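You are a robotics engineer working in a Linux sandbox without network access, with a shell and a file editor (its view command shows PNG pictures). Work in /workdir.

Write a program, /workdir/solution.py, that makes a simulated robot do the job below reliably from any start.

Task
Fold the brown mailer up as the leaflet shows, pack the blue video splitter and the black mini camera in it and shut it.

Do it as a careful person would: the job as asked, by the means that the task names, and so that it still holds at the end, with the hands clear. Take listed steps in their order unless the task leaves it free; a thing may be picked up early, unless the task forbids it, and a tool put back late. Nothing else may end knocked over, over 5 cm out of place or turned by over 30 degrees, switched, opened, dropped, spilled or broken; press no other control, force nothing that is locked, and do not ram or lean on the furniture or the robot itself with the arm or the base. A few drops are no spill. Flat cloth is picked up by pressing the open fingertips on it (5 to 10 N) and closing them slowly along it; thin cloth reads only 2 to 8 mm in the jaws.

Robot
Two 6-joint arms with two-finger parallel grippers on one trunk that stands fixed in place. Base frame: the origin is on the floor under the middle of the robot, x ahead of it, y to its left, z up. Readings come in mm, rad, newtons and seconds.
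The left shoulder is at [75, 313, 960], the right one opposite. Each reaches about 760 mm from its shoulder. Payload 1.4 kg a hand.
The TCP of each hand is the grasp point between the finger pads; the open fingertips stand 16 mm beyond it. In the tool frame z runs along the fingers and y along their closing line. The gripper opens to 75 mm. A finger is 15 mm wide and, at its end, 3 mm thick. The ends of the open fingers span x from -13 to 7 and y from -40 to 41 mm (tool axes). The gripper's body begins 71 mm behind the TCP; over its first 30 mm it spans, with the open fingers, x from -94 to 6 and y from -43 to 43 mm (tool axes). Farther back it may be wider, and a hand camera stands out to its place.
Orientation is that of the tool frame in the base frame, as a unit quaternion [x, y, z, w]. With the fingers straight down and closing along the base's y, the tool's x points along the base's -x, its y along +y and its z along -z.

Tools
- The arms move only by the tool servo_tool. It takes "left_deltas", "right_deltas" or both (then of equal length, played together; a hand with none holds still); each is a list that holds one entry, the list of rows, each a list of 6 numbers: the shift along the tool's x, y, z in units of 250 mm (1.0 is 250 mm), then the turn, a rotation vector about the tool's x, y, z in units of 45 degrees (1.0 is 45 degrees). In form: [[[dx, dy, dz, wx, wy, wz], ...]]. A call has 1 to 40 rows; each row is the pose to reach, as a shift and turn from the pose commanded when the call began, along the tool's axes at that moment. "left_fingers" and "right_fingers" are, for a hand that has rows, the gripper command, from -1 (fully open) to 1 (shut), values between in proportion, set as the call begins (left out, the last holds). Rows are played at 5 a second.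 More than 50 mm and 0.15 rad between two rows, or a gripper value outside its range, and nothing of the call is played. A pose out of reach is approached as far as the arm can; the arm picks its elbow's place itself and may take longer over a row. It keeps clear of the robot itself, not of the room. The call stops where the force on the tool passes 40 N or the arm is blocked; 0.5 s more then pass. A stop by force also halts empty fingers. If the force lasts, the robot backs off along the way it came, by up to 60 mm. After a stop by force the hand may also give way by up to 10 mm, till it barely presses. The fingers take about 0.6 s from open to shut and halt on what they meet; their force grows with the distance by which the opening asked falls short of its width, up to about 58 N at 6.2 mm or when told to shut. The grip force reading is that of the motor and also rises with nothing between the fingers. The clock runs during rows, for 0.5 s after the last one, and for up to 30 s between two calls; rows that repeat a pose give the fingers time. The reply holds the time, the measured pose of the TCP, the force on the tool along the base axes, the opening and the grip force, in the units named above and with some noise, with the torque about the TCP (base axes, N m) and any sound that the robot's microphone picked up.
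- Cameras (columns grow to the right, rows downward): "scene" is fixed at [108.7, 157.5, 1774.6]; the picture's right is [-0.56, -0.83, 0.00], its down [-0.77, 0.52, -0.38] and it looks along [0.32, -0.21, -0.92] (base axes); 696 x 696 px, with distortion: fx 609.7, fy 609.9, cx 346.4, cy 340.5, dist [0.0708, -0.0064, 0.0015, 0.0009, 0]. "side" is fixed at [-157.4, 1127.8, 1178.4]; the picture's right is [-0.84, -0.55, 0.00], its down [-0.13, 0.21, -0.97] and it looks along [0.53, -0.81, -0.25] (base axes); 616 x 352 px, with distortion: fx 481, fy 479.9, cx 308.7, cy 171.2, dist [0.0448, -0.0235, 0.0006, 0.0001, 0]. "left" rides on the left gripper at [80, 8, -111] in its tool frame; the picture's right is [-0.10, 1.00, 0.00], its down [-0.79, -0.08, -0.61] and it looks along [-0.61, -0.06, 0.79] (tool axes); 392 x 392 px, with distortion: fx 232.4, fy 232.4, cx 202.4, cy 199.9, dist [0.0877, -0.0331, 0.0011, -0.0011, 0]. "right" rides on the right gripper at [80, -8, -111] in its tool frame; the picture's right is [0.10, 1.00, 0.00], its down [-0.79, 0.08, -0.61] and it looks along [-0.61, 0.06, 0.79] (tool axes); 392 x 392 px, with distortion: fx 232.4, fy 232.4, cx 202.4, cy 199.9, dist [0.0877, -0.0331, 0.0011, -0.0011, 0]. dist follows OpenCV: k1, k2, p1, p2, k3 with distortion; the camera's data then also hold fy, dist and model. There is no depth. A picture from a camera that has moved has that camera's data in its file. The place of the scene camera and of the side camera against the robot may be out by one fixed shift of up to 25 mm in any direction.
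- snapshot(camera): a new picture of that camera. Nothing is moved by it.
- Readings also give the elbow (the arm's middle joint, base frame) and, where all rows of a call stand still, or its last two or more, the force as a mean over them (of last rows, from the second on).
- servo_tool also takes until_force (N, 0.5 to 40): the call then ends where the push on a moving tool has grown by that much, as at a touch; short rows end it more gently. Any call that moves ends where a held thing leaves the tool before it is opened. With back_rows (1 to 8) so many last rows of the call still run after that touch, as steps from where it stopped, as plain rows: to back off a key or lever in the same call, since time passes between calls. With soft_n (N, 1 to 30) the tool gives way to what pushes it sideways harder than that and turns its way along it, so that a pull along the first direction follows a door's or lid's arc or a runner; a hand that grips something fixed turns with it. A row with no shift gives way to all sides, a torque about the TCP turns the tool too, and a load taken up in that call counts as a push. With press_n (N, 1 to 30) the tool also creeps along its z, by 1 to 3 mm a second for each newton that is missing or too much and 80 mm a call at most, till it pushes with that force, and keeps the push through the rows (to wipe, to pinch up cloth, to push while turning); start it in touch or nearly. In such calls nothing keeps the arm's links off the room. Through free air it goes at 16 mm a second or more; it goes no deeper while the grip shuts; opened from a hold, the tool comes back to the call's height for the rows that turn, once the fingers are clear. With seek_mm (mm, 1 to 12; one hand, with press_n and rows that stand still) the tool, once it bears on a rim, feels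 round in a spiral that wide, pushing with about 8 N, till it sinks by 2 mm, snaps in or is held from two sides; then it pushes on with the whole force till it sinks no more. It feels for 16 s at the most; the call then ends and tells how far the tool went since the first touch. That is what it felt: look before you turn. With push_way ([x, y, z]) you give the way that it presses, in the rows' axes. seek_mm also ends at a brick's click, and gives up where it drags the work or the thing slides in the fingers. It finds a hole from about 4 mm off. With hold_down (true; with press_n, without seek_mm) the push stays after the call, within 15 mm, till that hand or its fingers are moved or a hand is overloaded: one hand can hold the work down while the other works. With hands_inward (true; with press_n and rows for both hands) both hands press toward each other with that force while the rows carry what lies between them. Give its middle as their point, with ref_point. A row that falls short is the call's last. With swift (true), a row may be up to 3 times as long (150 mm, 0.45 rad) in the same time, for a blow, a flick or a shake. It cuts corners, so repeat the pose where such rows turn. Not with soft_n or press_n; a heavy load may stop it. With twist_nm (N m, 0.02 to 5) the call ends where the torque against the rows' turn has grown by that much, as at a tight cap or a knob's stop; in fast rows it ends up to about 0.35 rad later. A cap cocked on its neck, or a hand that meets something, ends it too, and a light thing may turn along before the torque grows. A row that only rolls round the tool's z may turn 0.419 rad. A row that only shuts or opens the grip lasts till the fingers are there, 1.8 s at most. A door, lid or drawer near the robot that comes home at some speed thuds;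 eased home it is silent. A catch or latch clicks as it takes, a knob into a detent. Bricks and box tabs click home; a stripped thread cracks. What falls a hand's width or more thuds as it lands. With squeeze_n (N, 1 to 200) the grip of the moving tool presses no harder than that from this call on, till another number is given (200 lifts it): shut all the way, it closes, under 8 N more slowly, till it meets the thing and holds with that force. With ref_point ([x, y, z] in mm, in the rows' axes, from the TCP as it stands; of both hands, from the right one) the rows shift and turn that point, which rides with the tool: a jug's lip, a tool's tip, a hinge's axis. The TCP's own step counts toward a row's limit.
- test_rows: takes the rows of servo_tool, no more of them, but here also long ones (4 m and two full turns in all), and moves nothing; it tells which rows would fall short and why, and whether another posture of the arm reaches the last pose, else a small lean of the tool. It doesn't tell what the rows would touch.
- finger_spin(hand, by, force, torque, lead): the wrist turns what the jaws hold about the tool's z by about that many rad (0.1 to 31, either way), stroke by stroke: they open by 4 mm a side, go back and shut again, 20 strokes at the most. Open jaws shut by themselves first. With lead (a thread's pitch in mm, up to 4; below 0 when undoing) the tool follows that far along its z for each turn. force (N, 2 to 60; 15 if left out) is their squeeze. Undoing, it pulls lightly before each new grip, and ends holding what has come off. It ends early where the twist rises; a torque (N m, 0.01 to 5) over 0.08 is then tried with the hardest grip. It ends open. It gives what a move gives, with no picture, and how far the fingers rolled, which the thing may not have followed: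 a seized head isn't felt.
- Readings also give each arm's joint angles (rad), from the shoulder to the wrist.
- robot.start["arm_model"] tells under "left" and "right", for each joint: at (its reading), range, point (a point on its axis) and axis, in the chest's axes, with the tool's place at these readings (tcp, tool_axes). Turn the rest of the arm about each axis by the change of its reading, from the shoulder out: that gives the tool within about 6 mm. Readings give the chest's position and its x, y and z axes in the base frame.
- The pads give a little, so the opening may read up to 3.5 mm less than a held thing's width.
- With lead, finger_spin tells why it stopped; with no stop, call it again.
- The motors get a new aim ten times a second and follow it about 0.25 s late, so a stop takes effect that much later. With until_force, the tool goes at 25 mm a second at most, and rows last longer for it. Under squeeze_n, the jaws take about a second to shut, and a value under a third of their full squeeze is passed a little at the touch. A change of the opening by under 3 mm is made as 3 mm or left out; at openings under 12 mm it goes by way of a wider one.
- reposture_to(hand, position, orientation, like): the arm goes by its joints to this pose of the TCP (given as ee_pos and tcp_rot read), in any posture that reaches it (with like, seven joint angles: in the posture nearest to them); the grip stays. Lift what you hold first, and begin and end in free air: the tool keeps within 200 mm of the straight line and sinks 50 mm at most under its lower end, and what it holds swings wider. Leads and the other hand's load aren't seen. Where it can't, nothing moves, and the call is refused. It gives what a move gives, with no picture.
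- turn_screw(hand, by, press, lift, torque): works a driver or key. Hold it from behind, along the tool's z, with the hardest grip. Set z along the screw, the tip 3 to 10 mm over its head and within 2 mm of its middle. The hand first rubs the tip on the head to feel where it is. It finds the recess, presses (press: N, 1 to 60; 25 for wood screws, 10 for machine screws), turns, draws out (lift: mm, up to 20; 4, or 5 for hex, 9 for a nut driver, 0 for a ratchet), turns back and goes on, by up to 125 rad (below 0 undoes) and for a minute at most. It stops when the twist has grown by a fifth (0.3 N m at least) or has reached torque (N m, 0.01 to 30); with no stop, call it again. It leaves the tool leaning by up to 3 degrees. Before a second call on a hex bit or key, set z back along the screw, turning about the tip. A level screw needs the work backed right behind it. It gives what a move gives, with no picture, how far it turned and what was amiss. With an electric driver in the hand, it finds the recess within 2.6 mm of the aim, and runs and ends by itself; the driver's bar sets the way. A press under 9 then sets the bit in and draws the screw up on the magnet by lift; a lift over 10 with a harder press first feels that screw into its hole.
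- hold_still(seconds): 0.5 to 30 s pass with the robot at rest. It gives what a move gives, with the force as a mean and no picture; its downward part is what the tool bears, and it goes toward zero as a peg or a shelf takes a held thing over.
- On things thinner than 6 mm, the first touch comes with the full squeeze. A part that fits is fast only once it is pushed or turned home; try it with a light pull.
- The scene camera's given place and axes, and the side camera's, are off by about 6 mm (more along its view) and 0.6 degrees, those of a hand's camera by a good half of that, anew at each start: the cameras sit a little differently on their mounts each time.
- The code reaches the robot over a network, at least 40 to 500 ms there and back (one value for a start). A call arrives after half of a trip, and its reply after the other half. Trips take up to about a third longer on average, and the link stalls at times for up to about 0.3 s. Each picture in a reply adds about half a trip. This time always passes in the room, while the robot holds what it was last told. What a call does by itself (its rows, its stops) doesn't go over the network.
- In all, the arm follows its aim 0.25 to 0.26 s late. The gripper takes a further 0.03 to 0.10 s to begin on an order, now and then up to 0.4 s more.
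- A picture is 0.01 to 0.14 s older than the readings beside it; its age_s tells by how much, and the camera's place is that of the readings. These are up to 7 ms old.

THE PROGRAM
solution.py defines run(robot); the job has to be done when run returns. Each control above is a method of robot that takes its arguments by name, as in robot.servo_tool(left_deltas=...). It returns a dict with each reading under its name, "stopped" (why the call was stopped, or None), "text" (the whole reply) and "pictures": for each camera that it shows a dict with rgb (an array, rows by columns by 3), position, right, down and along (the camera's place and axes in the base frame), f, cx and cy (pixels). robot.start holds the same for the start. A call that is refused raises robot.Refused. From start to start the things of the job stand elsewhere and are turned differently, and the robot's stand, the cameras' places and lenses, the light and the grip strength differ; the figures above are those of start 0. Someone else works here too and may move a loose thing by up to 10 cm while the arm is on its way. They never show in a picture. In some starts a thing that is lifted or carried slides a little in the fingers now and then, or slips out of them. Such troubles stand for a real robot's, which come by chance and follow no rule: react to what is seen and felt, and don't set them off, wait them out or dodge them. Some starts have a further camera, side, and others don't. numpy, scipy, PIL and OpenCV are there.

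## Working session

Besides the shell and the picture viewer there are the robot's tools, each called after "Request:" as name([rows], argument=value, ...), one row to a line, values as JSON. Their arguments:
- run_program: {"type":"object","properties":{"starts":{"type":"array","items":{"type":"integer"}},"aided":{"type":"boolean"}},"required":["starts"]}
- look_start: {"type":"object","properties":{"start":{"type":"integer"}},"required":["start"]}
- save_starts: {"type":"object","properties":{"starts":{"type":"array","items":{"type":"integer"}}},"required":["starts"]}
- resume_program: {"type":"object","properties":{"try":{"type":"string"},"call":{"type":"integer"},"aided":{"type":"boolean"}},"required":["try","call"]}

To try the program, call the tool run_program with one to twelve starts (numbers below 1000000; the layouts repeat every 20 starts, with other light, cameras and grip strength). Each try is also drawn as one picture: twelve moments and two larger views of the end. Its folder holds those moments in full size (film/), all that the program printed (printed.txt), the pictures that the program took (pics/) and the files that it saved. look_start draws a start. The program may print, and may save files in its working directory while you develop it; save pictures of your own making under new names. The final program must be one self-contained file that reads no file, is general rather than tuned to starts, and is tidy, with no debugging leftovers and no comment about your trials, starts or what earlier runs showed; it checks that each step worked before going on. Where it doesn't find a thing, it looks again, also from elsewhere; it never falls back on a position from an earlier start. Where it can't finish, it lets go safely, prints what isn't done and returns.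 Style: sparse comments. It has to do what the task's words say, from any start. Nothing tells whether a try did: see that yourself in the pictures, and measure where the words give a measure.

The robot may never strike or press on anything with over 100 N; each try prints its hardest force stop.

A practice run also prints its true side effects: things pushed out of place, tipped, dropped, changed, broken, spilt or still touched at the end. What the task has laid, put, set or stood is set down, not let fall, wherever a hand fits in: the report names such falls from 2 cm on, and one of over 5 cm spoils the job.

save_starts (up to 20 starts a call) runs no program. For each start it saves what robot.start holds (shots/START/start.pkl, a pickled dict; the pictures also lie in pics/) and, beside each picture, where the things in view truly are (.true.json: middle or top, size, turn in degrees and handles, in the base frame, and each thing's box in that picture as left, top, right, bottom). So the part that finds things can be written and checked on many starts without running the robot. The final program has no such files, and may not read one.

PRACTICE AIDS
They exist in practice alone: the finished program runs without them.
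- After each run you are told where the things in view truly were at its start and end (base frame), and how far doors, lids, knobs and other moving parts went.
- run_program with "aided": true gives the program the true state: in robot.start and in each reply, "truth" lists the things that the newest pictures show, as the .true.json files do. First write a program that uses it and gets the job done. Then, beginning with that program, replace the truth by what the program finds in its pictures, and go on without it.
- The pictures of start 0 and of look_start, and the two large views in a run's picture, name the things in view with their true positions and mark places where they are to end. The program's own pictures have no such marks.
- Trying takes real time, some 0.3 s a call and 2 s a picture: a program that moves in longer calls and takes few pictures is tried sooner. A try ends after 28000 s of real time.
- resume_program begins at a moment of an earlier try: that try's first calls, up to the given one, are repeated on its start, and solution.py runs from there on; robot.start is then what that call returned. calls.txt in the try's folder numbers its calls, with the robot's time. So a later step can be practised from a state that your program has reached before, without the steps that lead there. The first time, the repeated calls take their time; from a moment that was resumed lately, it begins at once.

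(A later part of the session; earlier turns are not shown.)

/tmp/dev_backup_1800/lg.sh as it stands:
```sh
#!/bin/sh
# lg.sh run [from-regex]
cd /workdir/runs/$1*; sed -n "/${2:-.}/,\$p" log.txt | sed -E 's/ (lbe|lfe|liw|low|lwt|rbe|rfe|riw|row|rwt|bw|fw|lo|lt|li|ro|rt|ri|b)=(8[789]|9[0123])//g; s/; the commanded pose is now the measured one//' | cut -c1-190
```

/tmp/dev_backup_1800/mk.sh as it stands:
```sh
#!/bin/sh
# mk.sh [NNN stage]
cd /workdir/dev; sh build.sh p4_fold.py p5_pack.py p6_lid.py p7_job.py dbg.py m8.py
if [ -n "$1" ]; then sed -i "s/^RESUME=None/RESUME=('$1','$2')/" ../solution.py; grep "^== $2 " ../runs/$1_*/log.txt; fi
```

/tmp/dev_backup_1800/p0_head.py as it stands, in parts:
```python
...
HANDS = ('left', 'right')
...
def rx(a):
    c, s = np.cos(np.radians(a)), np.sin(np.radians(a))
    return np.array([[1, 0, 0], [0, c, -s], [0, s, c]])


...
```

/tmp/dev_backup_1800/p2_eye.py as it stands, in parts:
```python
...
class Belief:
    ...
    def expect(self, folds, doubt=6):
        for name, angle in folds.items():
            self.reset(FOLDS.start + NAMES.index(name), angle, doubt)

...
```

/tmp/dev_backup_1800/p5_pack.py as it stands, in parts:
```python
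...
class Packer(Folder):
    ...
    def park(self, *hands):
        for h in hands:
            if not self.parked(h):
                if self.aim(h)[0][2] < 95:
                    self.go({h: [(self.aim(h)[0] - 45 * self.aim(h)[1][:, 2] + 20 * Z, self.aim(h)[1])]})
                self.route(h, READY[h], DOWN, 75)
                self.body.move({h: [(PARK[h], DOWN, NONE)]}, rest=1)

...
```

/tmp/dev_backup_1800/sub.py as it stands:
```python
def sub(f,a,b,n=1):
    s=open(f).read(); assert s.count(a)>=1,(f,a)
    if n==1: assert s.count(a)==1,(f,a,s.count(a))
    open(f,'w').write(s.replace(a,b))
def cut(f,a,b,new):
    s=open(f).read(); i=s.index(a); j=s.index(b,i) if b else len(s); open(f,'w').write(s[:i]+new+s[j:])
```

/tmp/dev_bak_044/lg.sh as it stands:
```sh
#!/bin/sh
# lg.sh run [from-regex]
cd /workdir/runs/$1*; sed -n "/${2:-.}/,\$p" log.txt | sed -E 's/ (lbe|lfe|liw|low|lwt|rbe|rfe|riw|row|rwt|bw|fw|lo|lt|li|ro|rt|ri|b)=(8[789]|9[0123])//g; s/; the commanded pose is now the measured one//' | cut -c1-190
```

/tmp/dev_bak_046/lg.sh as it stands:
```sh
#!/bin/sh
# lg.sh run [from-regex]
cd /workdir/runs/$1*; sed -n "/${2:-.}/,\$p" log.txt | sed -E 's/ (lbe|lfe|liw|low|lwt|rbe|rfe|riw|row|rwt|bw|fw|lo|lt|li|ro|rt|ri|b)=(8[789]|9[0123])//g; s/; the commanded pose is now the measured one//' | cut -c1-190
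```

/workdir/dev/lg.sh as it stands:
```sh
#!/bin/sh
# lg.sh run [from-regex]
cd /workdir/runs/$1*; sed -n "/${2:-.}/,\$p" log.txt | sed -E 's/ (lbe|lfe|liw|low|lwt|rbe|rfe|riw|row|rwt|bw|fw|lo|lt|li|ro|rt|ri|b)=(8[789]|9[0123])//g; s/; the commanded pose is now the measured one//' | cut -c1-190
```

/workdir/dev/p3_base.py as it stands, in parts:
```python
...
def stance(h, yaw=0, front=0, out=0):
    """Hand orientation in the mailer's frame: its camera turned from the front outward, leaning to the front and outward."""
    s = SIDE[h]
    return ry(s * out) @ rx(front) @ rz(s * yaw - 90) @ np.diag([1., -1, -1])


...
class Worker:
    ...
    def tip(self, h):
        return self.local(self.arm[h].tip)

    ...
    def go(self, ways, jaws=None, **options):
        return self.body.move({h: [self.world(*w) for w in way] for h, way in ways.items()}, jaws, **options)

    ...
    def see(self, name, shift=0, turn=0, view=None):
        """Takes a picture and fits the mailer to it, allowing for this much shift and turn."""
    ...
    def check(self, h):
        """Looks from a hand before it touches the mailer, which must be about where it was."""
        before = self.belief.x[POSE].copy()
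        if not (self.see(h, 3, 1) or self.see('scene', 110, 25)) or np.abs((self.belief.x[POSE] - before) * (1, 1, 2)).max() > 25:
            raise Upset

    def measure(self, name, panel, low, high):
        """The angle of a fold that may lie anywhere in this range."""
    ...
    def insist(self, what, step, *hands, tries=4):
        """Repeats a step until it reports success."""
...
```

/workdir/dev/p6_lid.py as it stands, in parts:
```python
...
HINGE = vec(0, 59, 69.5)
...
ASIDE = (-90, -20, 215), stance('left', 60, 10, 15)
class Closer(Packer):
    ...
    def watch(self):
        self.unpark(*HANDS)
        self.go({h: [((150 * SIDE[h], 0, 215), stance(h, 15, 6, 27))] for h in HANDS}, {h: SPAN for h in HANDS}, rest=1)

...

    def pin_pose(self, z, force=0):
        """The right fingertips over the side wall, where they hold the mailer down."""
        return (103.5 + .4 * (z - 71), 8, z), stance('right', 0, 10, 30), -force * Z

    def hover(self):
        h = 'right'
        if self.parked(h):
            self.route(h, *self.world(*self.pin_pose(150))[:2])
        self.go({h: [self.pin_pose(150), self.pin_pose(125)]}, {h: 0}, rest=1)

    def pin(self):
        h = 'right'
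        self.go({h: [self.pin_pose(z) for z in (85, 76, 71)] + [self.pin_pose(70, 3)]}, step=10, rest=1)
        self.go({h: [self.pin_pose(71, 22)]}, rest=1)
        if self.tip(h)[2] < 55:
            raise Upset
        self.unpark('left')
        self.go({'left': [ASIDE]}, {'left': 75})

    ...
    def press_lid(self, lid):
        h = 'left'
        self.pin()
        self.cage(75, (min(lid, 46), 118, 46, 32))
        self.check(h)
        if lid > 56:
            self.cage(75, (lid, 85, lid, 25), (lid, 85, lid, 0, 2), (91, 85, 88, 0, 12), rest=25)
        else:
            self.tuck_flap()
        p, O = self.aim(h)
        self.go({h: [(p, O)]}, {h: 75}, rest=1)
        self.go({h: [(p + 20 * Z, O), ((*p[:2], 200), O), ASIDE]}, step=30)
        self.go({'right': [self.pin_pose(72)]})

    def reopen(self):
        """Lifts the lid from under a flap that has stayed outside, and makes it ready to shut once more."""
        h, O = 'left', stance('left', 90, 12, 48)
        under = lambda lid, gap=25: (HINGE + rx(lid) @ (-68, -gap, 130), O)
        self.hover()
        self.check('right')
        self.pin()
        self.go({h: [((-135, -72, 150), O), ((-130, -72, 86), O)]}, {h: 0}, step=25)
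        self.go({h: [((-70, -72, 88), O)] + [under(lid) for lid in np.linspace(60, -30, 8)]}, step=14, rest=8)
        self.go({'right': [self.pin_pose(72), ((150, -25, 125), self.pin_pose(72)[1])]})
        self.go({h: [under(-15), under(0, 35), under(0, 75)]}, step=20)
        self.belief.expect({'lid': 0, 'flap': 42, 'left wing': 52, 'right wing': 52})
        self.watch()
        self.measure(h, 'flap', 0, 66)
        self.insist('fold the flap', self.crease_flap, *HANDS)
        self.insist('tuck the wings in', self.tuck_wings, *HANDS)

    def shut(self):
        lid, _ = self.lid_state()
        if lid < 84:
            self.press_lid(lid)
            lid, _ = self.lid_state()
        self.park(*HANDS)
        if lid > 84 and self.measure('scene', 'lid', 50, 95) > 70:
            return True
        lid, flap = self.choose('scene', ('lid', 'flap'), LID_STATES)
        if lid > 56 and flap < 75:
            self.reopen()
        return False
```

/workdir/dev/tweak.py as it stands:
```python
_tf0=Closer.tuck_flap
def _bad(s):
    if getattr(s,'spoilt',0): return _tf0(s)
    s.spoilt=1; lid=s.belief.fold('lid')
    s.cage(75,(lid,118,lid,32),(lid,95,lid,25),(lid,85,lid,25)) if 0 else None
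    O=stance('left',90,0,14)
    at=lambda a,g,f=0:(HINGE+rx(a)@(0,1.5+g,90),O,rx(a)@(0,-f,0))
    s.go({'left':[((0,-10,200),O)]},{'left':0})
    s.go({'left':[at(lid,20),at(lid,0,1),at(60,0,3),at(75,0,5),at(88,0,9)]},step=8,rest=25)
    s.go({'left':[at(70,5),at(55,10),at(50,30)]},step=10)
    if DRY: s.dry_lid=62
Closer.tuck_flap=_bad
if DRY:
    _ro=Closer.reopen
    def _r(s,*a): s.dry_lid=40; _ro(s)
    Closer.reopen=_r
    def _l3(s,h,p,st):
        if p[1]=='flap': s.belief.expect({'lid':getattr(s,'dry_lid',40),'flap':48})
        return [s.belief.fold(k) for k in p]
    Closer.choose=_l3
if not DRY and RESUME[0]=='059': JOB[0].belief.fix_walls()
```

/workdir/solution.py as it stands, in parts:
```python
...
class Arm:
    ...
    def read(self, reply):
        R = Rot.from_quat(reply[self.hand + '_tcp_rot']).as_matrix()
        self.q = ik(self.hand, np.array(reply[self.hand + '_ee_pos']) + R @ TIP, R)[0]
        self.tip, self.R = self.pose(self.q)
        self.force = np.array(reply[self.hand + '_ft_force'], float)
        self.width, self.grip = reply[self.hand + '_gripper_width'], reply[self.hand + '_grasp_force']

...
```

```bash
cd /workdir/dev; sh lg.sh 063_start2033 | cut -c1-170 | grep -E "CHOSE|MEAS|UPSET|AGAIN|BAD|TEXT|reopen|felt|==|press_lid:10|take_wall:4|crease_fla:10" ; sh lg.sh 063_start2033 | cut -c1-170 | tail -22 | head -10
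```

```text
== shut call 340 wall 1150
  CHOSE right ('lid', 'flap') 42,51 true 41,52
press_lid:10 #354 683s L -0,10,152 e-0,0,0 F0,0,1 w75/0 l=66 llw=89 rlw=88 tf=42 @394,-4,-92
  CHOSE right ('lid', 'flap') 68,100 true 66,42
  CHOSE scene ('lid', 'flap') 70,46 true nan,nan
reopen:7 #374 721s L -131,-74,84 e-1,-2,-2 F-1,-1,2 w0/45 l=66 llw=89 rlw=88 @394,-4,-92
reopen:8 #375 729s L -76,95,184 e-8,-7,-10 F-2,-4,-1 w0/46 l=-1 llw=59 rlw=80 tf=50 @409,-9,-99 tilt 1
reopen:9 #376 731s R 150,-25,125 e-0,-0,0 F-1,3,-1 w0/40 l=16 llw=59 rlw=59 tf=50 @417,-11,-105
reopen:10 #377 734s L -68,-18,199 e-0,-2,-1 F1,3,1 w0/45 l=19 llw=58 rlw=59 tf=54 @417,-11,-105
  see left BAD 195 471 pose 378.6,-4.9,-91.3 moved 0.0,0.0,0.0 f=90 f=42 lw=52 rw=52
  MEASURE left flap 56 true 54
  see right BAD 35 114 pose 404.4,-10.0,-104.7 moved 0.0,0.0,0.0 f=90 l=19 f=56 lw=52 rw=56
take_wall:4 #386 749s R 107,-9,47 e2,-1,-3 F1,-1,1 w0/44 l=19 llw=58 rlw=47 tf=55 @455,44,-109
take_wall:4 #387 750s R 107,-8,47 e2,-0,-3 F-1,-0,1 w40/0 l=19 llw=58 rlw=47 tf=55 @455,44,-109
  UPSET ('left', 'right')
  see right BAD 56 161 pose 415.9,13.4,-106.4 moved 0.0,0.0,0.0 f=90 l=19 f=57 lw=55 rw=57
  see scene BAD 123 167 pose 415.9,13.4,-106.4 moved 0.0,0.0,0.0 f=90 l=19 f=57 lw=55 rw=57
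  UPSET ('left', 'right')
  see right BAD 68 144 pose 415.9,13.4,-106.4 moved 0.0,0.0,0.0 f=90 l=19 f=57 lw=55 rw=57
  UPSET ('left', 'right')
take_wall:4 #409 778s R 95,3,66 e-10,11,16 F2,-3,6 w9/59 l=17 rlw=48 tf=55 @499,47,-103
== fail call 414 wall 1377
  UPSET ('left', 'right')
== end call 421 wall 1394
back_off:7 #403 770s L -118,-112,294 e-1,-0,-1 F1,-2,-1 w75/0 | R 143,-59,125 e-0,-1,0 F3,0,-1 w53/0 l=19 llw=58 rlw=47 tf=55 @455,44,-109
back_off:8 #404 772s L -118,-112,294 e-1,-0,-1 F2,-3,-1 w75/0 | R 144,-59,139 e0,-1,-1 F-0,-0,-2 w53/0 l=19 llw=58 rlw=47 tf=55 @455,44,-109
route:14 #405 773s R 103,-26,105 e-2,-1,0 F4,-2,1 w45/0 l=16 rlw=47 tf=59 @465,44,-106
  see right OK 58 75 pose 443.0,43.1,-107.2 moved 0.4,0.8,1.2 f=90 l=19 f=58 lw=56 rw=57
take_wall:3 #408 776s R 91,1,67 e-14,9,17 F2,-1,6 w45/0 l=17 rlw=48 tf=76 @495,41,-100
take_wall:4 #409 778s R 95,3,66 e-10,11,16 F2,-3,6 w9/59 l=17 rlw=48 tf=55 @499,47,-103
crease_fla:3 #410 779s R 94,1,64 e-11,9,14 F1,-3,15 w9/60 l=17 rlw=48 tf=55 @500,46,-103
route:14 #411 785s L -94,-59,193 e-1,-1,-4 F1,0,2 w56/0 l=17 llw=58 rlw=48 tf=55 @500,46,-103
crease_fla:7 #412 786s L -52,-10,184 e0,-1,-2 F-1,-3,2 w56/0 l=17 llw=58 rlw=48 tf=55 @500,46,-103
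crease_fla:8 #413 788s L -52,-10,182 e0,-0,-3 F-1,-1,0 w0/45 l=17 llw=58 rlw=48 tf=55 @500,46,-103
```

```bash
cd /workdir/dev; python3 - <<'E'
from sub import *
cut('p6_lid.py','    def pin_pose(self, z, force=0):','    def hover(self):','''    def pin_pose(self, z, force=0, ahead=0):
        """The right fingertips over the side wall, where they hold the mailer down."""
        return (103.5 + .4 * (z - 71), 8 - ahead, z), stance('right', 0, 10 + .6 * ahead, 30), -force * Z

''')
cut('p6_lid.py','    def pin(self):','        if self.tip(h)[2] < 55:','''    def pin(self, ahead=0):
        h = 'right'
        self.go({h: [self.pin_pose(z, force, ahead) for z, force in ((85, 0), (76, 0), (71, 0), (70, 3))]}, step=10, rest=1)
        self.go({h: [self.pin_pose(71, 22, ahead)]}, rest=1)
''')
cut('p6_lid.py',"        self.pin()\n        self.go({h: [((-135","        self.insist('fold the flap'",'''        self.pin(40)
        self.go({h: [((-135, -72, 150), O), ((-130, -72, 86), O)]}, {h: 0}, step=25)
        self.go({h: [((-70, -72, 88), O)] + [under(lid) for lid in np.linspace(60, -36, 8)]}, step=14, rest=8)
        self.go({h: [under(-15), under(0, 35), under(0, 75)]}, step=20)
        self.go({'right': [self.pin_pose(z, 0, 40) for z in (72, 125)]})
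        self.belief.expect({'lid': 4, 'flap': 48, 'left wing': 56, 'right wing': 56})
        self.park(*HANDS)
        self.see('scene', 110, 25)
        self.watch()
        self.measure(h, 'flap', 0, 66)
''')
E
sh mk.sh; for i in 9 13; do timeout 500 python3 dry.py $i 2>&1 | grep -v -E "grip" | tail; done
```

```text
   pin:3 right platform -23
   reopen:10 right platform -7
The mailer is packed and shut.
start 9 time 707 calls 316
  ROUTE pick right [0, 8, 1] 20,17 enough 12 old -4 185,-160,245 -> 258,213,69
  ROUTE put right [0, 4, 10, 1] 17,21,21 enough 12 old -3 258,213,69 -> 26,-36,123
   pin:3 right platform -23
   reopen:10 right platform -7
The mailer is packed and shut.
start 13 time 711 calls 316
```

Request:
resume_program(try="059_start2033", call=340, aided=true)

```text
start 2033: the program ran to its end; ended at 816 s after 85 calls; force stops 0; side effects: none; picture: runs/064_start2033/film.png
truly, at the start (base frame, mm): brown mailer middle [376.0, 4.0, 741.0], turned -97.0 degrees; blue video splitter middle [643.0, -294.0, 750.0], turned -82.0 degrees; brown mailer inside top [380.0, 3.0, 743.0], turned -97.0 degrees; black mini camera middle [660.0, 191.0, 751.0], turned 100.0 degrees; folded work shorts middle [408.0, 428.0, 764.0], turned -89.0 degrees; folded work shorts middle [402.0, 419.0, 748.0], turned -91.0 degrees; brown mailer left inner wall middle [403.0, 219.0, 741.0], turned to 0.0 degrees (shut 90.0, open 0.0); brown mailer right inner wall middle [348.0, -211.0, 741.0], turned to 0.0 degrees (shut 90.0, open 0.0); brown mailer left wall top middle [398.0, 182.0, 741.0], turned to 0.0 degrees (shut 90.0, open 0.0); brown mailer left front ear middle [301.0, 146.0, 741.0], turned to -0.0 degrees (shut 90.0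, open 0.0); brown mailer right wall top middle [353.0, -175.0, 741.0], turned to 0.0 degrees (shut 90.0, open 0.0); brown mailer left outer wall middle [394.0, 145.0, 741.0], turned to -0.0 degrees (shut 90.0, open 0.0); brown mailer right outer wall middle [358.0, -137.0, 741.0], turned to -0.0 degrees (shut 90.0, open 0.0); brown mailer right front ear middle [268.0, -115.0, 741.0], turned to -0.0 degrees (shut 90.0, open 0.0); top tool cabinet drawer middle [551.0, -750.0, 872.0], slid to 0.0 (shut 0.0, open 375.0); brown mailer right back ear middle [450.0, -138.0, 741.0], turned to 0.0 degrees (shut 90.0, open 0.0)
truly, at the end (base frame, mm): brown mailer middle [511.0, 36.0, 741.0], turned -109.0 degrees; blue video splitter middle [520.0, -4.0, 753.0], turned 64.0 degrees; brown mailer inside top [515.0, 35.0, 743.0], turned -109.0 degrees; black mini camera middle [549.0, 79.0, 754.0], turned 71.0 degrees; folded work shorts middle [408.0, 428.0, 764.0], turned -89.0 degrees; folded work shorts middle [402.0, 419.0, 748.0], turned -91.0 degrees
truly, parts that move: brown mailer left inner wall turns from 90 (shut) to 0 (open) degrees: 0 at the start, 0 to 90.3 on the way, 90.3 at the end; brown mailer right inner wall turns from 90 (shut) to 0 (open) degrees: 0 at the start, 0 to 90.8 on the way, 90.8 at the end; brown mailer left wall top turns from 90 (shut) to 0 (open) degrees: 0 at the start, 0 to 89.4 on the way, 89.1 at the end; brown mailer left front ear turns from 90 (shut) to 0 (open) degrees: -0 at the start, -0 to -0 on the way, -0 at the end; brown mailer right wall top turns from 90 (shut) to 0 (open) degrees: 0 at the start, 0 to 90.5 on the way, 88.6 at the end; brown mailer left outer wall turns from 90 (shut) to 0 (open) degrees: -0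 at the start, -0 to 89.6 on the way, 89.6 at the end; brown mailer right outer wall turns from 90 (shut) to 0 (open) degrees: -0 at the start, -0 to 90.4 on the way, 89.6 at the end; brown mailer right front ear turns from 90 (shut) to 0 (open) degrees: -0 at the start, -0 to 89.6 on the way, 89.5 at the end
Stopped at: fold the flap. Not done: shut the lid
```

```bash
cd /workdir/dev; sh lg.sh 064_start2033 | cut -c1-170 | sed -n '/CHOSE scene/,$p' | grep -v -E "^(route|park|unpark|squeeze|watch)" | head -90
```

```text
  CHOSE scene ('lid', 'flap') 73,46 true nan,nan
hover:4 #367 707s R 125,7,122 e-0,-1,-3 F0,1,1 w0/40 l=68 llw=89 rlw=88 tf=42 @394,-4,-92
  see right OK 138 195 pose 378.2,-4.8,-91.3 moved 0.3,1.1,0.4 f=90 l=70 f=46 lw=88 rw=88
pin:2 #370 712s R 101,-30,73 e-2,2,3 F2,-2,9 w0/41 l=65 llw=89 rlw=89 tf=43 @395,-3,-91
   TEXT ["right hand out of reach, approached as far as the arm can: row 1 (row 1: the arm would meet the robot's body; short by 12.0 mm and 0.035 rad)"]
pin:3 #371 713s R 101,-31,72 e-2,1,2 F3,-1,10 w0/41 l=65 llw=89 rlw=89 tf=43 @395,-3,-91
pin:7 #373 718s L -91,-19,214 e-1,1,-1 F-2,-2,-1 w75/0 l=65 llw=89 rlw=89 tf=43 @395,-2,-91
reopen:7 #374 720s L -131,-72,83 e-1,-0,-3 F-1,-0,2 w0/45 l=65 llw=89 rlw=89 tf=43 @396,-2,-91
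reopen:8 #375 728s L -70,116,187 e-2,0,-2 F-0,-3,-1 w0/45 l=19 llw=59 rlw=59 tf=45 @425,-20,-107
reopen:9 #376 730s L -68,-17,200 e-0,-1,0 F1,6,1 w0/46 l=19 llw=59 rlw=59 tf=53 @424,-20,-107
reopen:10 #377 732s R 124,-32,126 e-1,-0,1 F-1,-0,-2 w0/40 l=20 llw=59 rlw=59 tf=53 @424,-20,-107
  see scene OK 325 345 pose 409.3,-21.5,-105.8 moved 31.1,-16.7,-14.5 f=90 l=15 f=64 lw=58 rw=56
  see left OK 265 286 pose 409.4,-19.5,-105.8 moved 0.2,2.0,-0.0 f=90 l=16 f=58 lw=58 rw=58
  see left OK 272 294 pose 409.7,-19.5,-105.9 moved 0.2,0.0,-0.1 f=90 l=17 f=57 lw=58 rw=58
  MEASURE left flap 57 true 53
  see right BAD 41 134 pose 409.7,-19.5,-105.9 moved 0.0,0.0,0.0 f=90 l=17 f=57 lw=58 rw=58
  see scene OK 219 279 pose 423.7,1.5,-108.2 moved 14.0,21.0,-2.3 f=90 l=19 f=58 lw=58 rw=58
take_wall:3 #391 758s R 105,-11,48 e-0,-3,-2 F1,-0,2 w45/0 l=20 llw=58 rlw=59 tf=55 @464,32,-110
take_wall:4 #392 760s R 105,-11,47 e-0,-3,-3 F1,-0,1 w0/44 l=20 llw=58 rlw=56 tf=55 @464,31,-110
take_wall:4 #393 761s R 105,-11,47 e-0,-3,-3 F1,-1,1 w40/0 l=20 llw=58 rlw=56 tf=55 @464,31,-110
  UPSET ('left', 'right')
back_off:6 #394 763s L -125,-13,216 e0,-0,0 F-0,0,1 w75/0 | R 105,-13,47 e0,-1,0 F1,0,0 w48/0 l=20 llw=58 rlw=56 tf=55 @465,33,-110
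back_off:7 #395 764s L -140,-11,242 e-2,5,-1 F-1,4,2 w75/0 | R 102,-33,69 e-3,-2,0 F-1,2,-1 w48/0 l=20 llw=58 rlw=56 tf=55 @465,33,-110
back_off:8 #396 766s L -141,-12,241 e-3,5,-2 F-0,1,1 w75/0 | R 104,-33,140 e-0,-2,-0 F-0,0,-2 w48/0 l=20 llw=58 rlw=56 tf=55 @465,33,-110
  see right OK 95 99 pose 453.1,29.9,-110.6 moved 29.4,28.5,-2.4 f=90 l=18 f=57 lw=58 rw=54
  UPSET ('left', 'right')
back_off:6 #400 771s L -104,-35,241 e-0,-0,0 F0,-2,-1 w75/0 | R 145,-40,102 e0,-1,-0 F1,0,0 w53/0 l=20 llw=58 rlw=56 tf=55 @465,33,-110
back_off:7 #401 772s L -126,4,263 e-9,44,-5 F1,-6,-3 w75/0 | R 143,-60,126 e-2,-1,1 F1,1,-2 w53/0 l=20 llw=58 rlw=56 tf=55 @465,33,-110
back_off:8 #402 773s L -126,4,263 e-9,44,-4 F2,-3,-1 w75/0 | R 143,-61,142 e-2,-2,2 F-0,-0,-1 w53/0 l=20 llw=58 rlw=56 tf=55 @465,33,-110
  see right OK 47 47 pose 468.6,30.6,-109.6 moved 15.5,0.7,0.9 f=90 l=19 f=57 lw=58 rw=55
take_wall:3 #406 778s R 95,-5,60 e-10,3,10 F1,-2,5 w45/0 l=17 llw=58 rlw=56 tf=98 @489,35,-109 tilt 9
take_wall:4 #407 780s R 99,-5,59 e-6,3,9 F0,-3,4 w9/59 l=17 llw=58 rlw=56 tf=97 @498,33,-110 tilt 6
crease_fla:3 #408 781s R 99,-7,56 e-6,1,6 F1,-3,10 w9/59 l=17 llw=58 rlw=56 tf=97 @498,33,-110 tilt 6
crease_fla:7 #410 787s L -52,-11,183 e-0,-0,-2 F-0,-2,1 w56/0 l=17 llw=58 rlw=56 tf=97 @498,33,-110 tilt 5
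crease_fla:8 #411 789s L -52,-10,182 e-0,1,-3 F-0,-3,0 w0/41 l=17 llw=58 rlw=56 tf=98 @498,33,-110 tilt 5
crease_fla:8 #412 791s L -52,-9,184 e-0,1,-2 F-1,-2,2 w40/0 l=17 llw=58 rlw=56 tf=98 @498,33,-110 tilt 5
  UPSET ('left', 'right')
back_off:6 #413 793s L -53,-9,184 e-1,-0,0 F0,-0,2 w48/0 | R 101,-5,56 e1,1,0 F1,-1,1 w30/0 l=16 llw=58 rlw=56 tf=100 @505,37,-111 tilt 3
back_off:7 #414 794s L -73,-31,188 e-1,-0,-1 F1,3,-2 w48/0 | R 100,-28,77 e-0,-1,-0 F-3,1,-0 w30/0 l=20 llw=58 rlw=56 tf=56 @511,36,-109
back_off:8 #415 795s L -72,-32,188 e-1,-0,-1 F1,2,-0 w48/0 | R 99,-28,141 e-1,-1,1 F0,0,-1 w30/0 l=20 llw=58 rlw=56 tf=56 @511,36,-109
  see right OK 93 109 pose 502.8,29.2,-111.6 moved 34.2,-1.3,-2.0 f=90 l=18 f=56 lw=58 rw=56
FAILED
== fail call 418 wall 217
  UPSET ('left', 'right')
back_off:6 #419 801s L -60,-67,188 e-0,0,-0 F1,-1,1 w56/0 | R 117,-54,104 e0,-1,-0 F2,-1,-1 w53/0 l=20 llw=58 rlw=56 tf=56 @511,36,-109
back_off:7 #420 802s L -80,-89,193 e-1,0,-1 F0,1,-3 w56/0 | R 117,-73,127 e-1,-0,0 F1,1,-2 w53/0 l=20 llw=58 rlw=56 tf=56 @511,36,-109
back_off:8 #421 803s L -80,-89,193 e-1,0,-1 F-0,2,-2 w56/0 | R 116,-73,141 e-1,-0,1 F0,1,-1 w53/0 l=20 llw=58 rlw=56 tf=56 @511,36,-109
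== end call 425 wall 233
```

```bash
cd /workdir/dev; python3 - <<'E'
from sub import *
cut('p6_lid.py','    def pin_pose(self, z, force=0, ahead=0):','    def hover(self):','''    def pin_pose(self, z, force=0):
        """The right fingertips over the side wall, where they hold the mailer down."""
        return (103.5 + .4 * (z - 71), 8, z), stance('right', 0, 10, 30), -force * Z

''')
cut('p6_lid.py','    def pin(self, ahead=0):','        if self.tip(h)[2] < 55:','''    def pin(self):
        h = 'right'
        self.go({h: [self.pin_pose(z) for z in (85, 76, 71)] + [self.pin_pose(70, 3)]}, step=10, rest=1)
        self.go({h: [self.pin_pose(71, 22)]}, rest=1)
''')
cut('p6_lid.py',"    def reopen(self):","    def shut(self):",'''    def reopen(self):
        """Lifts the lid from under a flap that has stayed outside, and tucks the wings in once more."""
        h, O = 'left', stance('left', 90, 24, 14)
        at = lambda a, radius=146: (HINGE + rx(a) @ (np.interp(a, (20, 60), (30, -30)), 0, radius), O)
        self.hover()
        self.check('right')
        self.pin()
        self.go({h: [at(55, 195), at(72, 192), at(87, 180)]}, {h: 0}, step=25)
        self.go({h: [at(84, 158)] + [at(a) for a in np.linspace(76, -24, 8)]}, step=14, rest=8)
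        self.go({'right': [self.pin_pose(71, 8)]})
        self.go({h: [at(a) for a in (-5, 15, 35)] + [ASIDE]}, step=20)
        self.go({'right': [self.pin_pose(72), ((150, -25, 125), self.pin_pose(72)[1])]})
        self.belief.expect({'lid': 0, 'flap': 48, 'left wing': 56, 'right wing': 56})
        self.insist('tuck the wings in', self.tuck_wings, *HANDS)

''')
sub('p6_lid.py',"""        self.go({'right': [self.pin_pose(71, 8)]})
""","")
E
sh mk.sh; for i in 9 13; do timeout 500 python3 dry.py $i 2>&1 | grep -v -E "grip|ROUTE" | tail; done
```

```text
   reopen:8 left margin 0.00 row 25 [0.72, 1.14, 0.25, 1.3, 1.67, -0.83] [519.0, -37.0, 950.0]
The mailer is packed and shut.
start 9 time 668 calls 298
   reopen:8 left margin 0.00 row 25 [0.72, 1.14, 0.25, 1.3, 1.67, -0.83] [519.0, -37.0, 950.0]
The mailer is packed and shut.
start 13 time 672 calls 298
```

Request:
resume_program(try="059_start2033", call=340, aided=true)

```text
start 2033: the program ran to its end; ended at 832 s after 88 calls; force stops 0; side effects: none; picture: runs/065_start2033/film.png
truly, at the start (base frame, mm): brown mailer middle [376.0, 4.0, 741.0], turned -97.0 degrees; blue video splitter middle [643.0, -294.0, 750.0], turned -82.0 degrees; brown mailer inside top [380.0, 3.0, 743.0], turned -97.0 degrees; black mini camera middle [660.0, 191.0, 751.0], turned 100.0 degrees; folded work shorts middle [408.0, 428.0, 764.0], turned -89.0 degrees; folded work shorts middle [402.0, 419.0, 748.0], turned -91.0 degrees; brown mailer left inner wall middle [403.0, 219.0, 741.0], turned to 0.0 degrees (shut 90.0, open 0.0); brown mailer right inner wall middle [348.0, -211.0, 741.0], turned to 0.0 degrees (shut 90.0, open 0.0); brown mailer left wall top middle [398.0, 182.0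, 741.0], turned to 0.0 degrees (shut 90.0, open 0.0); brown mailer left front ear middle [301.0, 146.0, 741.0], turned to -0.0 degrees (shut 90.0, open 0.0); brown mailer right wall top middle [353.0, -175.0, 741.0], turned to 0.0 degrees (shut 90.0, open 0.0); brown mailer left outer wall middle [394.0, 145.0, 741.0], turned to -0.0 degrees (shut 90.0, open 0.0); brown mailer right outer wall middle [358.0, -137.0, 741.0], turned to -0.0 degrees (shut 90.0, open 0.0); brown mailer right front ear middle [268.0, -115.0, 741.0], turned to -0.0 degrees (shut 90.0, open 0.0); top tool cabinet drawer middle [551.0, -750.0, 872.0], slid to 0.0 (shut 0.0, open 375.0); brown mailer right back ear middle [450.0, -138.0, 741.0], turned to 0.0 degrees (shut 90.0, open 0.0)
truly, at the end (base frame, mm): brown mailer middle [384.0, -4.0, 741.0], turned -91.0 degrees; blue video splitter middle [401.0, -30.0, 753.0], turned 80.0 degrees; folded work shorts middle [408.0, 428.0, 764.0], turned -89.0 degrees; folded work shorts middle [402.0, 419.0, 748.0], turned -91.0 degrees; brown mailer right wall top middle [382.0, -109.0, 809.0], turned to 90.9 degrees (shut 90.0, open 0.0)
truly, parts that move: brown mailer left inner wall turns from 90 (shut) to 0 (open) degrees: 0 at the start, 0 to 90.3 on the way, 90.3 at the end; brown mailer right inner wall turns from 90 (shut) to 0 (open) degrees: 0 at the start, 0 to 90.6 on the way, 89.5 at the end; brown mailer left wall top turns from 90 (shut) to 0 (open) degrees: 0 at the start, 0 to 89.4 on the way, 89.1 at the end; brown mailer left front ear turns from 90 (shut) to 0 (open) degrees: -0 at the start, -0 to -0 on the way, -0 at the end; brown mailer right wall top turns from 90 (shut) to 0 (open) degrees: 0 at the start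, 0 to 90.9 on the way, 90.9 at the end; brown mailer left outer wall turns from 90 (shut) to 0 (open) degrees: -0 at the start, -0 to 89.6 on the way, 89.6 at the end; brown mailer right outer wall turns from 90 (shut) to 0 (open) degrees: -0 at the start, -0 to 90.1 on the way, 89.6 at the end; brown mailer right front ear turns from 90 (shut) to 0 (open) degrees: -0 at the start, -0 to 89.6 on the way, 89.5 at the end
The mailer is packed and shut.
```

```bash
cd /workdir/dev; sh lg.sh 065_start2033 | cut -c1-170 | sed -n '/CHOSE scene/,$p' | grep -v -E "^(route|park|unpark|squeeze|watch)" | head -70
```

```text
  CHOSE scene ('lid', 'flap') 66,47 true nan,nan
hover:4 #367 707s R 124,7,122 e-1,-1,-3 F0,1,1 w0/41 l=63 llw=89 rlw=88 tf=43 @394,-4,-92
  see right OK 137 188 pose 378.5,-5.1,-91.3 moved 0.5,1.0,0.4 f=90 l=65 f=47 lw=88 rw=87
pin:2 #370 712s R 104,7,70 e1,-1,0 F2,-1,6 w0/40 l=63 llw=89 rlw=89 tf=43 @394,-4,-92
pin:3 #371 713s R 108,3,65 e4,-5,-6 F-1,1,20 w0/40 l=63 llw=89 rlw=88 tf=43 @394,-4,-92
pin:7 #373 718s L -90,-19,213 e-0,1,-2 F0,1,0 w75/0 l=63 llw=89 rlw=88 tf=43 @394,-4,-92
reopen:7 #374 721s L -32,-121,77 e-2,-0,-2 F-0,-1,1 w0/45 l=62 llw=89 rlw=88 tf=43 @394,-4,-92
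reopen:8 #375 728s L 30,115,201 e0,-3,-2 F-4,-5,-1 w0/46 l=-25 llw=59 rlw=67 tf=34 @394,-4,-92
reopen:9 #376 732s L -92,-20,216 e-2,0,1 F-1,-2,-3 w0/46 l=-17 llw=59 rlw=69 tf=42 @394,-4,-92
reopen:10 #377 734s R 151,-26,125 e1,-1,0 F-1,3,-1 w0/40 l=-5 llw=59 rlw=59 tf=42 @394,-4,-92
  see left OK 393 425 pose 380.8,-4.9,-91.8 moved 2.2,0.2,-0.5 f=90 l=-7 f=42 lw=53 rw=56
  CHOSE left ('lid', 'left wing') -7,53 true -5,59
  see right OK 311 338 pose 380.6,-5.5,-91.3 moved -0.2,-0.6,0.5 f=90 l=-6 f=42 lw=55 rw=53
  CHOSE right ('lid', 'right wing') -6,53 true -5,59
tuck_wings:8 #383 745s L -123,66,215 e-1,-0,-1 F-0,-6,-2 w68/0 l=-5 llw=59 rlw=59 tf=42 @394,-4,-92
tuck_wings:8 #384 748s R 122,66,215 e0,-1,-1 F1,-6,-3 w68/0 l=-5 llw=59 rlw=59 tf=42 @394,-4,-92
tuck_wings:9 #385 750s L -123,67,164 e-2,-0,-2 F1,0,1 w68/0 | R 121,67,164 e0,0,-1 F-1,3,2 w68/0 l=-5 llw=59 rlw=59 tf=42 @394,-4,-92
tuck_wings:18 #391 764s L -100,-34,79 e-2,-3,-5 F0,1,2 w68/0 | R 100,-33,78 e3,-2,-5 F1,1,2 w68/0 l=68 llw=89 rlw=89 tf=43 @384,-4,-91
tuck_wings:19 #392 767s L -132,-15,198 e-0,-1,2 F-2,-2,-2 w68/0 | R 131,-17,196 e-0,-2,-0 F0,-1,-3 w68/0 l=41 llw=88 rlw=88 tf=43 @384,-4,-91
  see scene OK 334 341 pose 368.8,-5.0,-91.2 moved -11.8,0.5,0.1 f=90 l=43 f=42 lw=87 rw=87
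  see left OK 321 360 pose 369.1,-5.1,-91.2 moved 0.2,-0.1,-0.0 f=90 l=42 f=42 lw=88 rw=87
  CHOSE left ('lid', 'left wing') 42,88 true 41,88
  see right OK 262 277 pose 369.5,-5.9,-91.0 moved 0.4,-0.8,0.2 f=90 l=42 f=42 lw=88 rw=85
  CHOSE right ('lid', 'right wing') 42,85 true 41,88
  AGAIN shut
hover:4 #399 776s R 126,7,123 e1,-1,-2 F1,1,2 w0/45 l=41 llw=88 rlw=88 tf=43 @384,-4,-91
  see right OK 78 92 pose 370.0,-3.5,-91.6 moved 0.5,2.4,-0.6 f=90 l=43 f=44 lw=88 rw=88
  CHOSE right ('lid', 'flap') 43,44 true 41,43
pin:2 #402 781s R 105,6,70 e1,-2,-0 F1,-1,6 w0/45 l=41 llw=88 rlw=88 tf=43 @384,-4,-91
pin:3 #403 782s R 108,3,65 e5,-5,-6 F-0,1,19 w0/45 l=40 llw=88 rlw=88 tf=43 @384,-4,-91
pin:7 #404 785s L -89,-19,217 e1,1,2 F2,5,2 w75/0 l=40 llw=88 rlw=88 tf=43 @384,-4,-91
cage:6 #405 789s L 11,-34,181 e-1,-1,-1 F-2,-3,-1 w75/0 l=40 llw=88 rlw=88 tf=43 @384,-4,-91
  see left OK 122 141 pose 368.9,-5.4,-91.5 moved -1.1,-1.9,0.2 f=90 l=41 f=44 lw=88 rw=88
cage:6 #408 793s L 10,-13,122 e-2,6,-4 F-2,-3,2 w75/1 l=41 llw=88 rlw=88 tf=88 @384,-4,-91
cage:6 #409 794s L 9,-7,110 e-3,11,-8 F1,0,2 w75/1 l=46 llw=88 rlw=88 tf=100 @384,-4,-91
tuck_flap:5 #410 796s L 9,-3,109 e-3,15,-9 F2,1,3 w65/2 l=46 llw=88 rlw=88 tf=112 @384,-4,-91
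cage:6 #411 797s L 10,-6,105 e-2,3,-5 F3,2,3 w65/2 l=49 llw=88 rlw=88 tf=112 @384,-4,-91
tuck_flap:8 #412 799s L 10,-2,104 e-2,7,-6 F2,1,2 w56/3 l=49 llw=88 rlw=88 tf=124 @384,-4,-91
  felt 127
cage:6 #413 801s L 12,-14,78 e0,1,-7 F3,3,4 w56/5 l=70 llw=89 rlw=88 tf=123 @384,-4,-91
cage:6 #414 802s L 10,-15,81 e-2,9,-1 F-1,-1,7 w56/6 l=70 llw=89 rlw=88 tf=122 @384,-4,-91
cage:6 #415 804s L 11,-25,75 e-1,10,-5 F-1,-1,5 w75/0 l=80 llw=89 rlw=88 tf=98 @384,-4,-91
cage:6 #416 807s L 10,-27,64 e-2,12,-4 F0,-1,12 w75/0 l=91 llw=89 rlw=88 tf=88 @384,-4,-91
cage:6 #417 811s L 9,-64,65 e-3,-0,-3 F1,-1,13 w75/0 l=91 llw=89 rlw=88 tf=88 @384,-4,-91
press_lid:10 #418 813s L 10,-62,67 e-2,1,-1 F1,0,3 w75/0 l=91 llw=89 rlw=88 tf=88 @384,-4,-91
press_lid:11 #419 816s L -92,-19,215 e-2,1,0 F2,2,1 w75/0 l=91 llw=89 rlw=88 tf=88 @384,-4,-91
press_lid:12 #420 818s R 103,6,72 e-0,-2,-0 F-0,-1,0 w0/46 l=91 llw=89 rlw=88 tf=88 @384,-4,-91
hover:4 #421 819s R 125,8,122 e0,-0,-3 F1,1,1 w0/46 l=91 llw=89 rlw=88 tf=88 @384,-4,-91
  see right OK 285 289 pose 367.9,-4.9,-91.0 moved -1.0,0.6,0.4 f=90 l=95 f=100 lw=88 rw=88
  CHOSE right ('lid', 'flap') 95,100 true 91,88
  see scene OK 381 386 pose 370.1,-5.4,-91.3 moved 2.2,-0.5,-0.2 f=90 l=95 f=100 lw=88 rw=88
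  see scene OK 379 383 pose 370.3,-5.4,-91.3 moved 0.2,-0.0,-0.0 f=90 l=87 f=100 lw=88 rw=88
  MEASURE scene lid 87 true nan
== end call 428 wall 282
```

```bash
cd /workdir/dev; python3 - <<'E'
from sub import *
sub('p6_lid.py','np.linspace(76, -24, 8)','np.linspace(76, -20, 8)')
E
: > tweak.py; sh mk.sh; timeout 500 python3 dry.py 3 2>&1 | grep -v -E "grip|ROUTE" | tail; sh fin.sh; cd ..; python3 -m pyflakes solution.py 2>&1 | head; awk 'length>140' solution.py; wc -l solution.py; python3 - <<'E'
import ast,re
s=open('/workdir/solution.py').read(); t=ast.parse(s)
names=[n.name for n in ast.walk(t) if isinstance(n,(ast.FunctionDef,ast.ClassDef))]+[x.id for n in t.body if isinstance(n,ast.Assign) for x in ast.walk(n) if isinstance(x,ast.Name) and isinstance(x.ctx,ast.Store)]
print([n for n in set(names) if len(re.findall(r'\b'+n+r'\b',s))<2])
E
cp solution.py dev/final_066.py; sed -n '/def choose(self, name/,/def watch/p;/def hover/,/^class Job/p' solution.py
```

```text
   lock:12 left platform 12
   lock:12 left platform 12
The mailer is packed and shut.
start 3 time 537 calls 243
python3.13: No module named pyflakes
1568 solution.py
['run']
    def choose(self, name, panels, states):
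        """Takes a picture and fits the one of these sets of angles that explains it best."""
        belief, view = self.belief, View(self.body.look(name))
        belief.stir(3, 1)

        def fitted(state):
            belief.expect(dict(zip(panels, state)))
            x, _, found, in_sight = belief.match(view, name, self.arm[name].q if name in HANDS else None, belief.x)
            return 3 * len(found) - 2 * len(in_sight), [x[FOLDS][NAMES.index(panel)] for panel in panels]
        belief.expect(dict(zip(panels, max(map(fitted, states))[1])), 4)
        if self.see(name, 3, 1, view):
            return [belief.fold(panel) for panel in panels]
        self.park(*HANDS)
        view = View(self.body.look('scene'))
        for state in states:
            belief.expect(dict(zip(panels, state)))
            if self.see('scene', 110, 25, view):
                break
        raise Upset

    def watch(self):
    def hover(self):
        h = 'right'
        if self.parked(h):
            self.route(h, *self.world(*self.pin_pose(150))[:2])
        self.go({h: [self.pin_pose(150), self.pin_pose(125)]}, {h: 0}, rest=1)

    def pin(self):
        h = 'right'
        self.go({h: [self.pin_pose(z) for z in (85, 76, 71)] + [self.pin_pose(70, 3)]}, step=10, rest=1)
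        self.go({h: [self.pin_pose(71, 22)]}, rest=1)
        if self.tip(h)[2] < 55:
            raise Upset
        self.unpark('left')
        self.go({'left': [ASIDE]}, {'left': 75})

    def lid_state(self):
        self.hover()
        self.belief.expect({h + ' wing': 88 for h in HANDS}, 1)
        return self.choose('right', ('lid', 'flap'), LID_STATES)

    def tuck_flap(self):
        """Squeezes the flap in against the lid, and brings both down behind the front wall."""
        h, lid = 'left', self.belief.fold('lid')
        self.cage(75, (lid, 90, 46, 17), (20 + lid / 2, 66, 50, 1, .5, 5))
        self.cage(75, (43, 60, 49, 0, .3, 7.5))
        self.go({}, {h: 65}, rest=2)
        self.cage(65, (43, 54, 43, 0, 1.8, 5.5))
        for jaws in (56, 51, 46):
            self.go({}, {h: jaws}, rest=2)
            if self.felt_flap() > 112:
                self.cage(jaws, (55, 54, 37, 0, 5, 5.3), (64, 55, 42, 0, 7, 4.5))
                self.cage(jaws, (74, 58, 64, 0, 7.5, 2))
                self.cage(75, (79, 58, 75, 0, 7, 1.5))
                self.cage(75, (91, 60, 88, 0, 12), rest=10)
                return self.cage(75, (90, 62, 88, 8), (90, 85, 88, 8), (91, 85, 88), (91, 85, 88, 0, 12), rest=8)

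    def press_lid(self, lid):
        h = 'left'
        self.pin()
        self.cage(75, (min(lid, 46), 118, 46, 32))
        self.check(h)
        if lid > 56:
            self.cage(75, (lid, 85, lid, 25), (lid, 85, lid, 0, 2), (91, 85, 88, 0, 12), rest=25)
        else:
            self.tuck_flap()
        p, O = self.aim(h)
        self.go({h: [(p, O)]}, {h: 75}, rest=1)
        self.go({h: [(p + 20 * Z, O), ((*p[:2], 200), O), ASIDE]}, step=30)
        self.go({'right': [self.pin_pose(72)]})

    def reopen(self):
        """Lifts the lid from under a flap that has stayed outside, and tucks the wings in once more."""
        h, O = 'left', stance('left', 90, 24, 14)
        at = lambda a, radius=146: (HINGE + rx(a) @ (np.interp(a, (20, 60), (30, -30)), 0, radius), O)
        self.hover()
        self.check('right')
        self.pin()
        self.go({h: [at(55, 195), at(72, 192), at(87, 180)]}, {h: 0}, step=25)
        self.go({h: [at(84, 158)] + [at(a) for a in np.linspace(76, -20, 8)]}, step=14, rest=8)
        self.go({h: [at(a) for a in (-5, 15, 35)] + [ASIDE]}, step=20)
        self.go({'right': [self.pin_pose(72), ((150, -25, 125), self.pin_pose(72)[1])]})
        self.belief.expect({'lid': 0, 'flap': 48, 'left wing': 56, 'right wing': 56})
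        self.insist('tuck the wings in', self.tuck_wings, *HANDS)

    def shut(self):
        lid, _ = self.lid_state()
        if lid < 84:
            self.press_lid(lid)
            lid, _ = self.lid_state()
        self.park(*HANDS)
        if lid > 84 and self.measure('scene', 'lid', 50, 95) > 70:
            return True
        lid, flap = self.choose('scene', ('lid', 'flap'), LID_STATES)
        if lid > 56 and flap < 75:
            self.reopen()
        return False


class Job(Closer):
```

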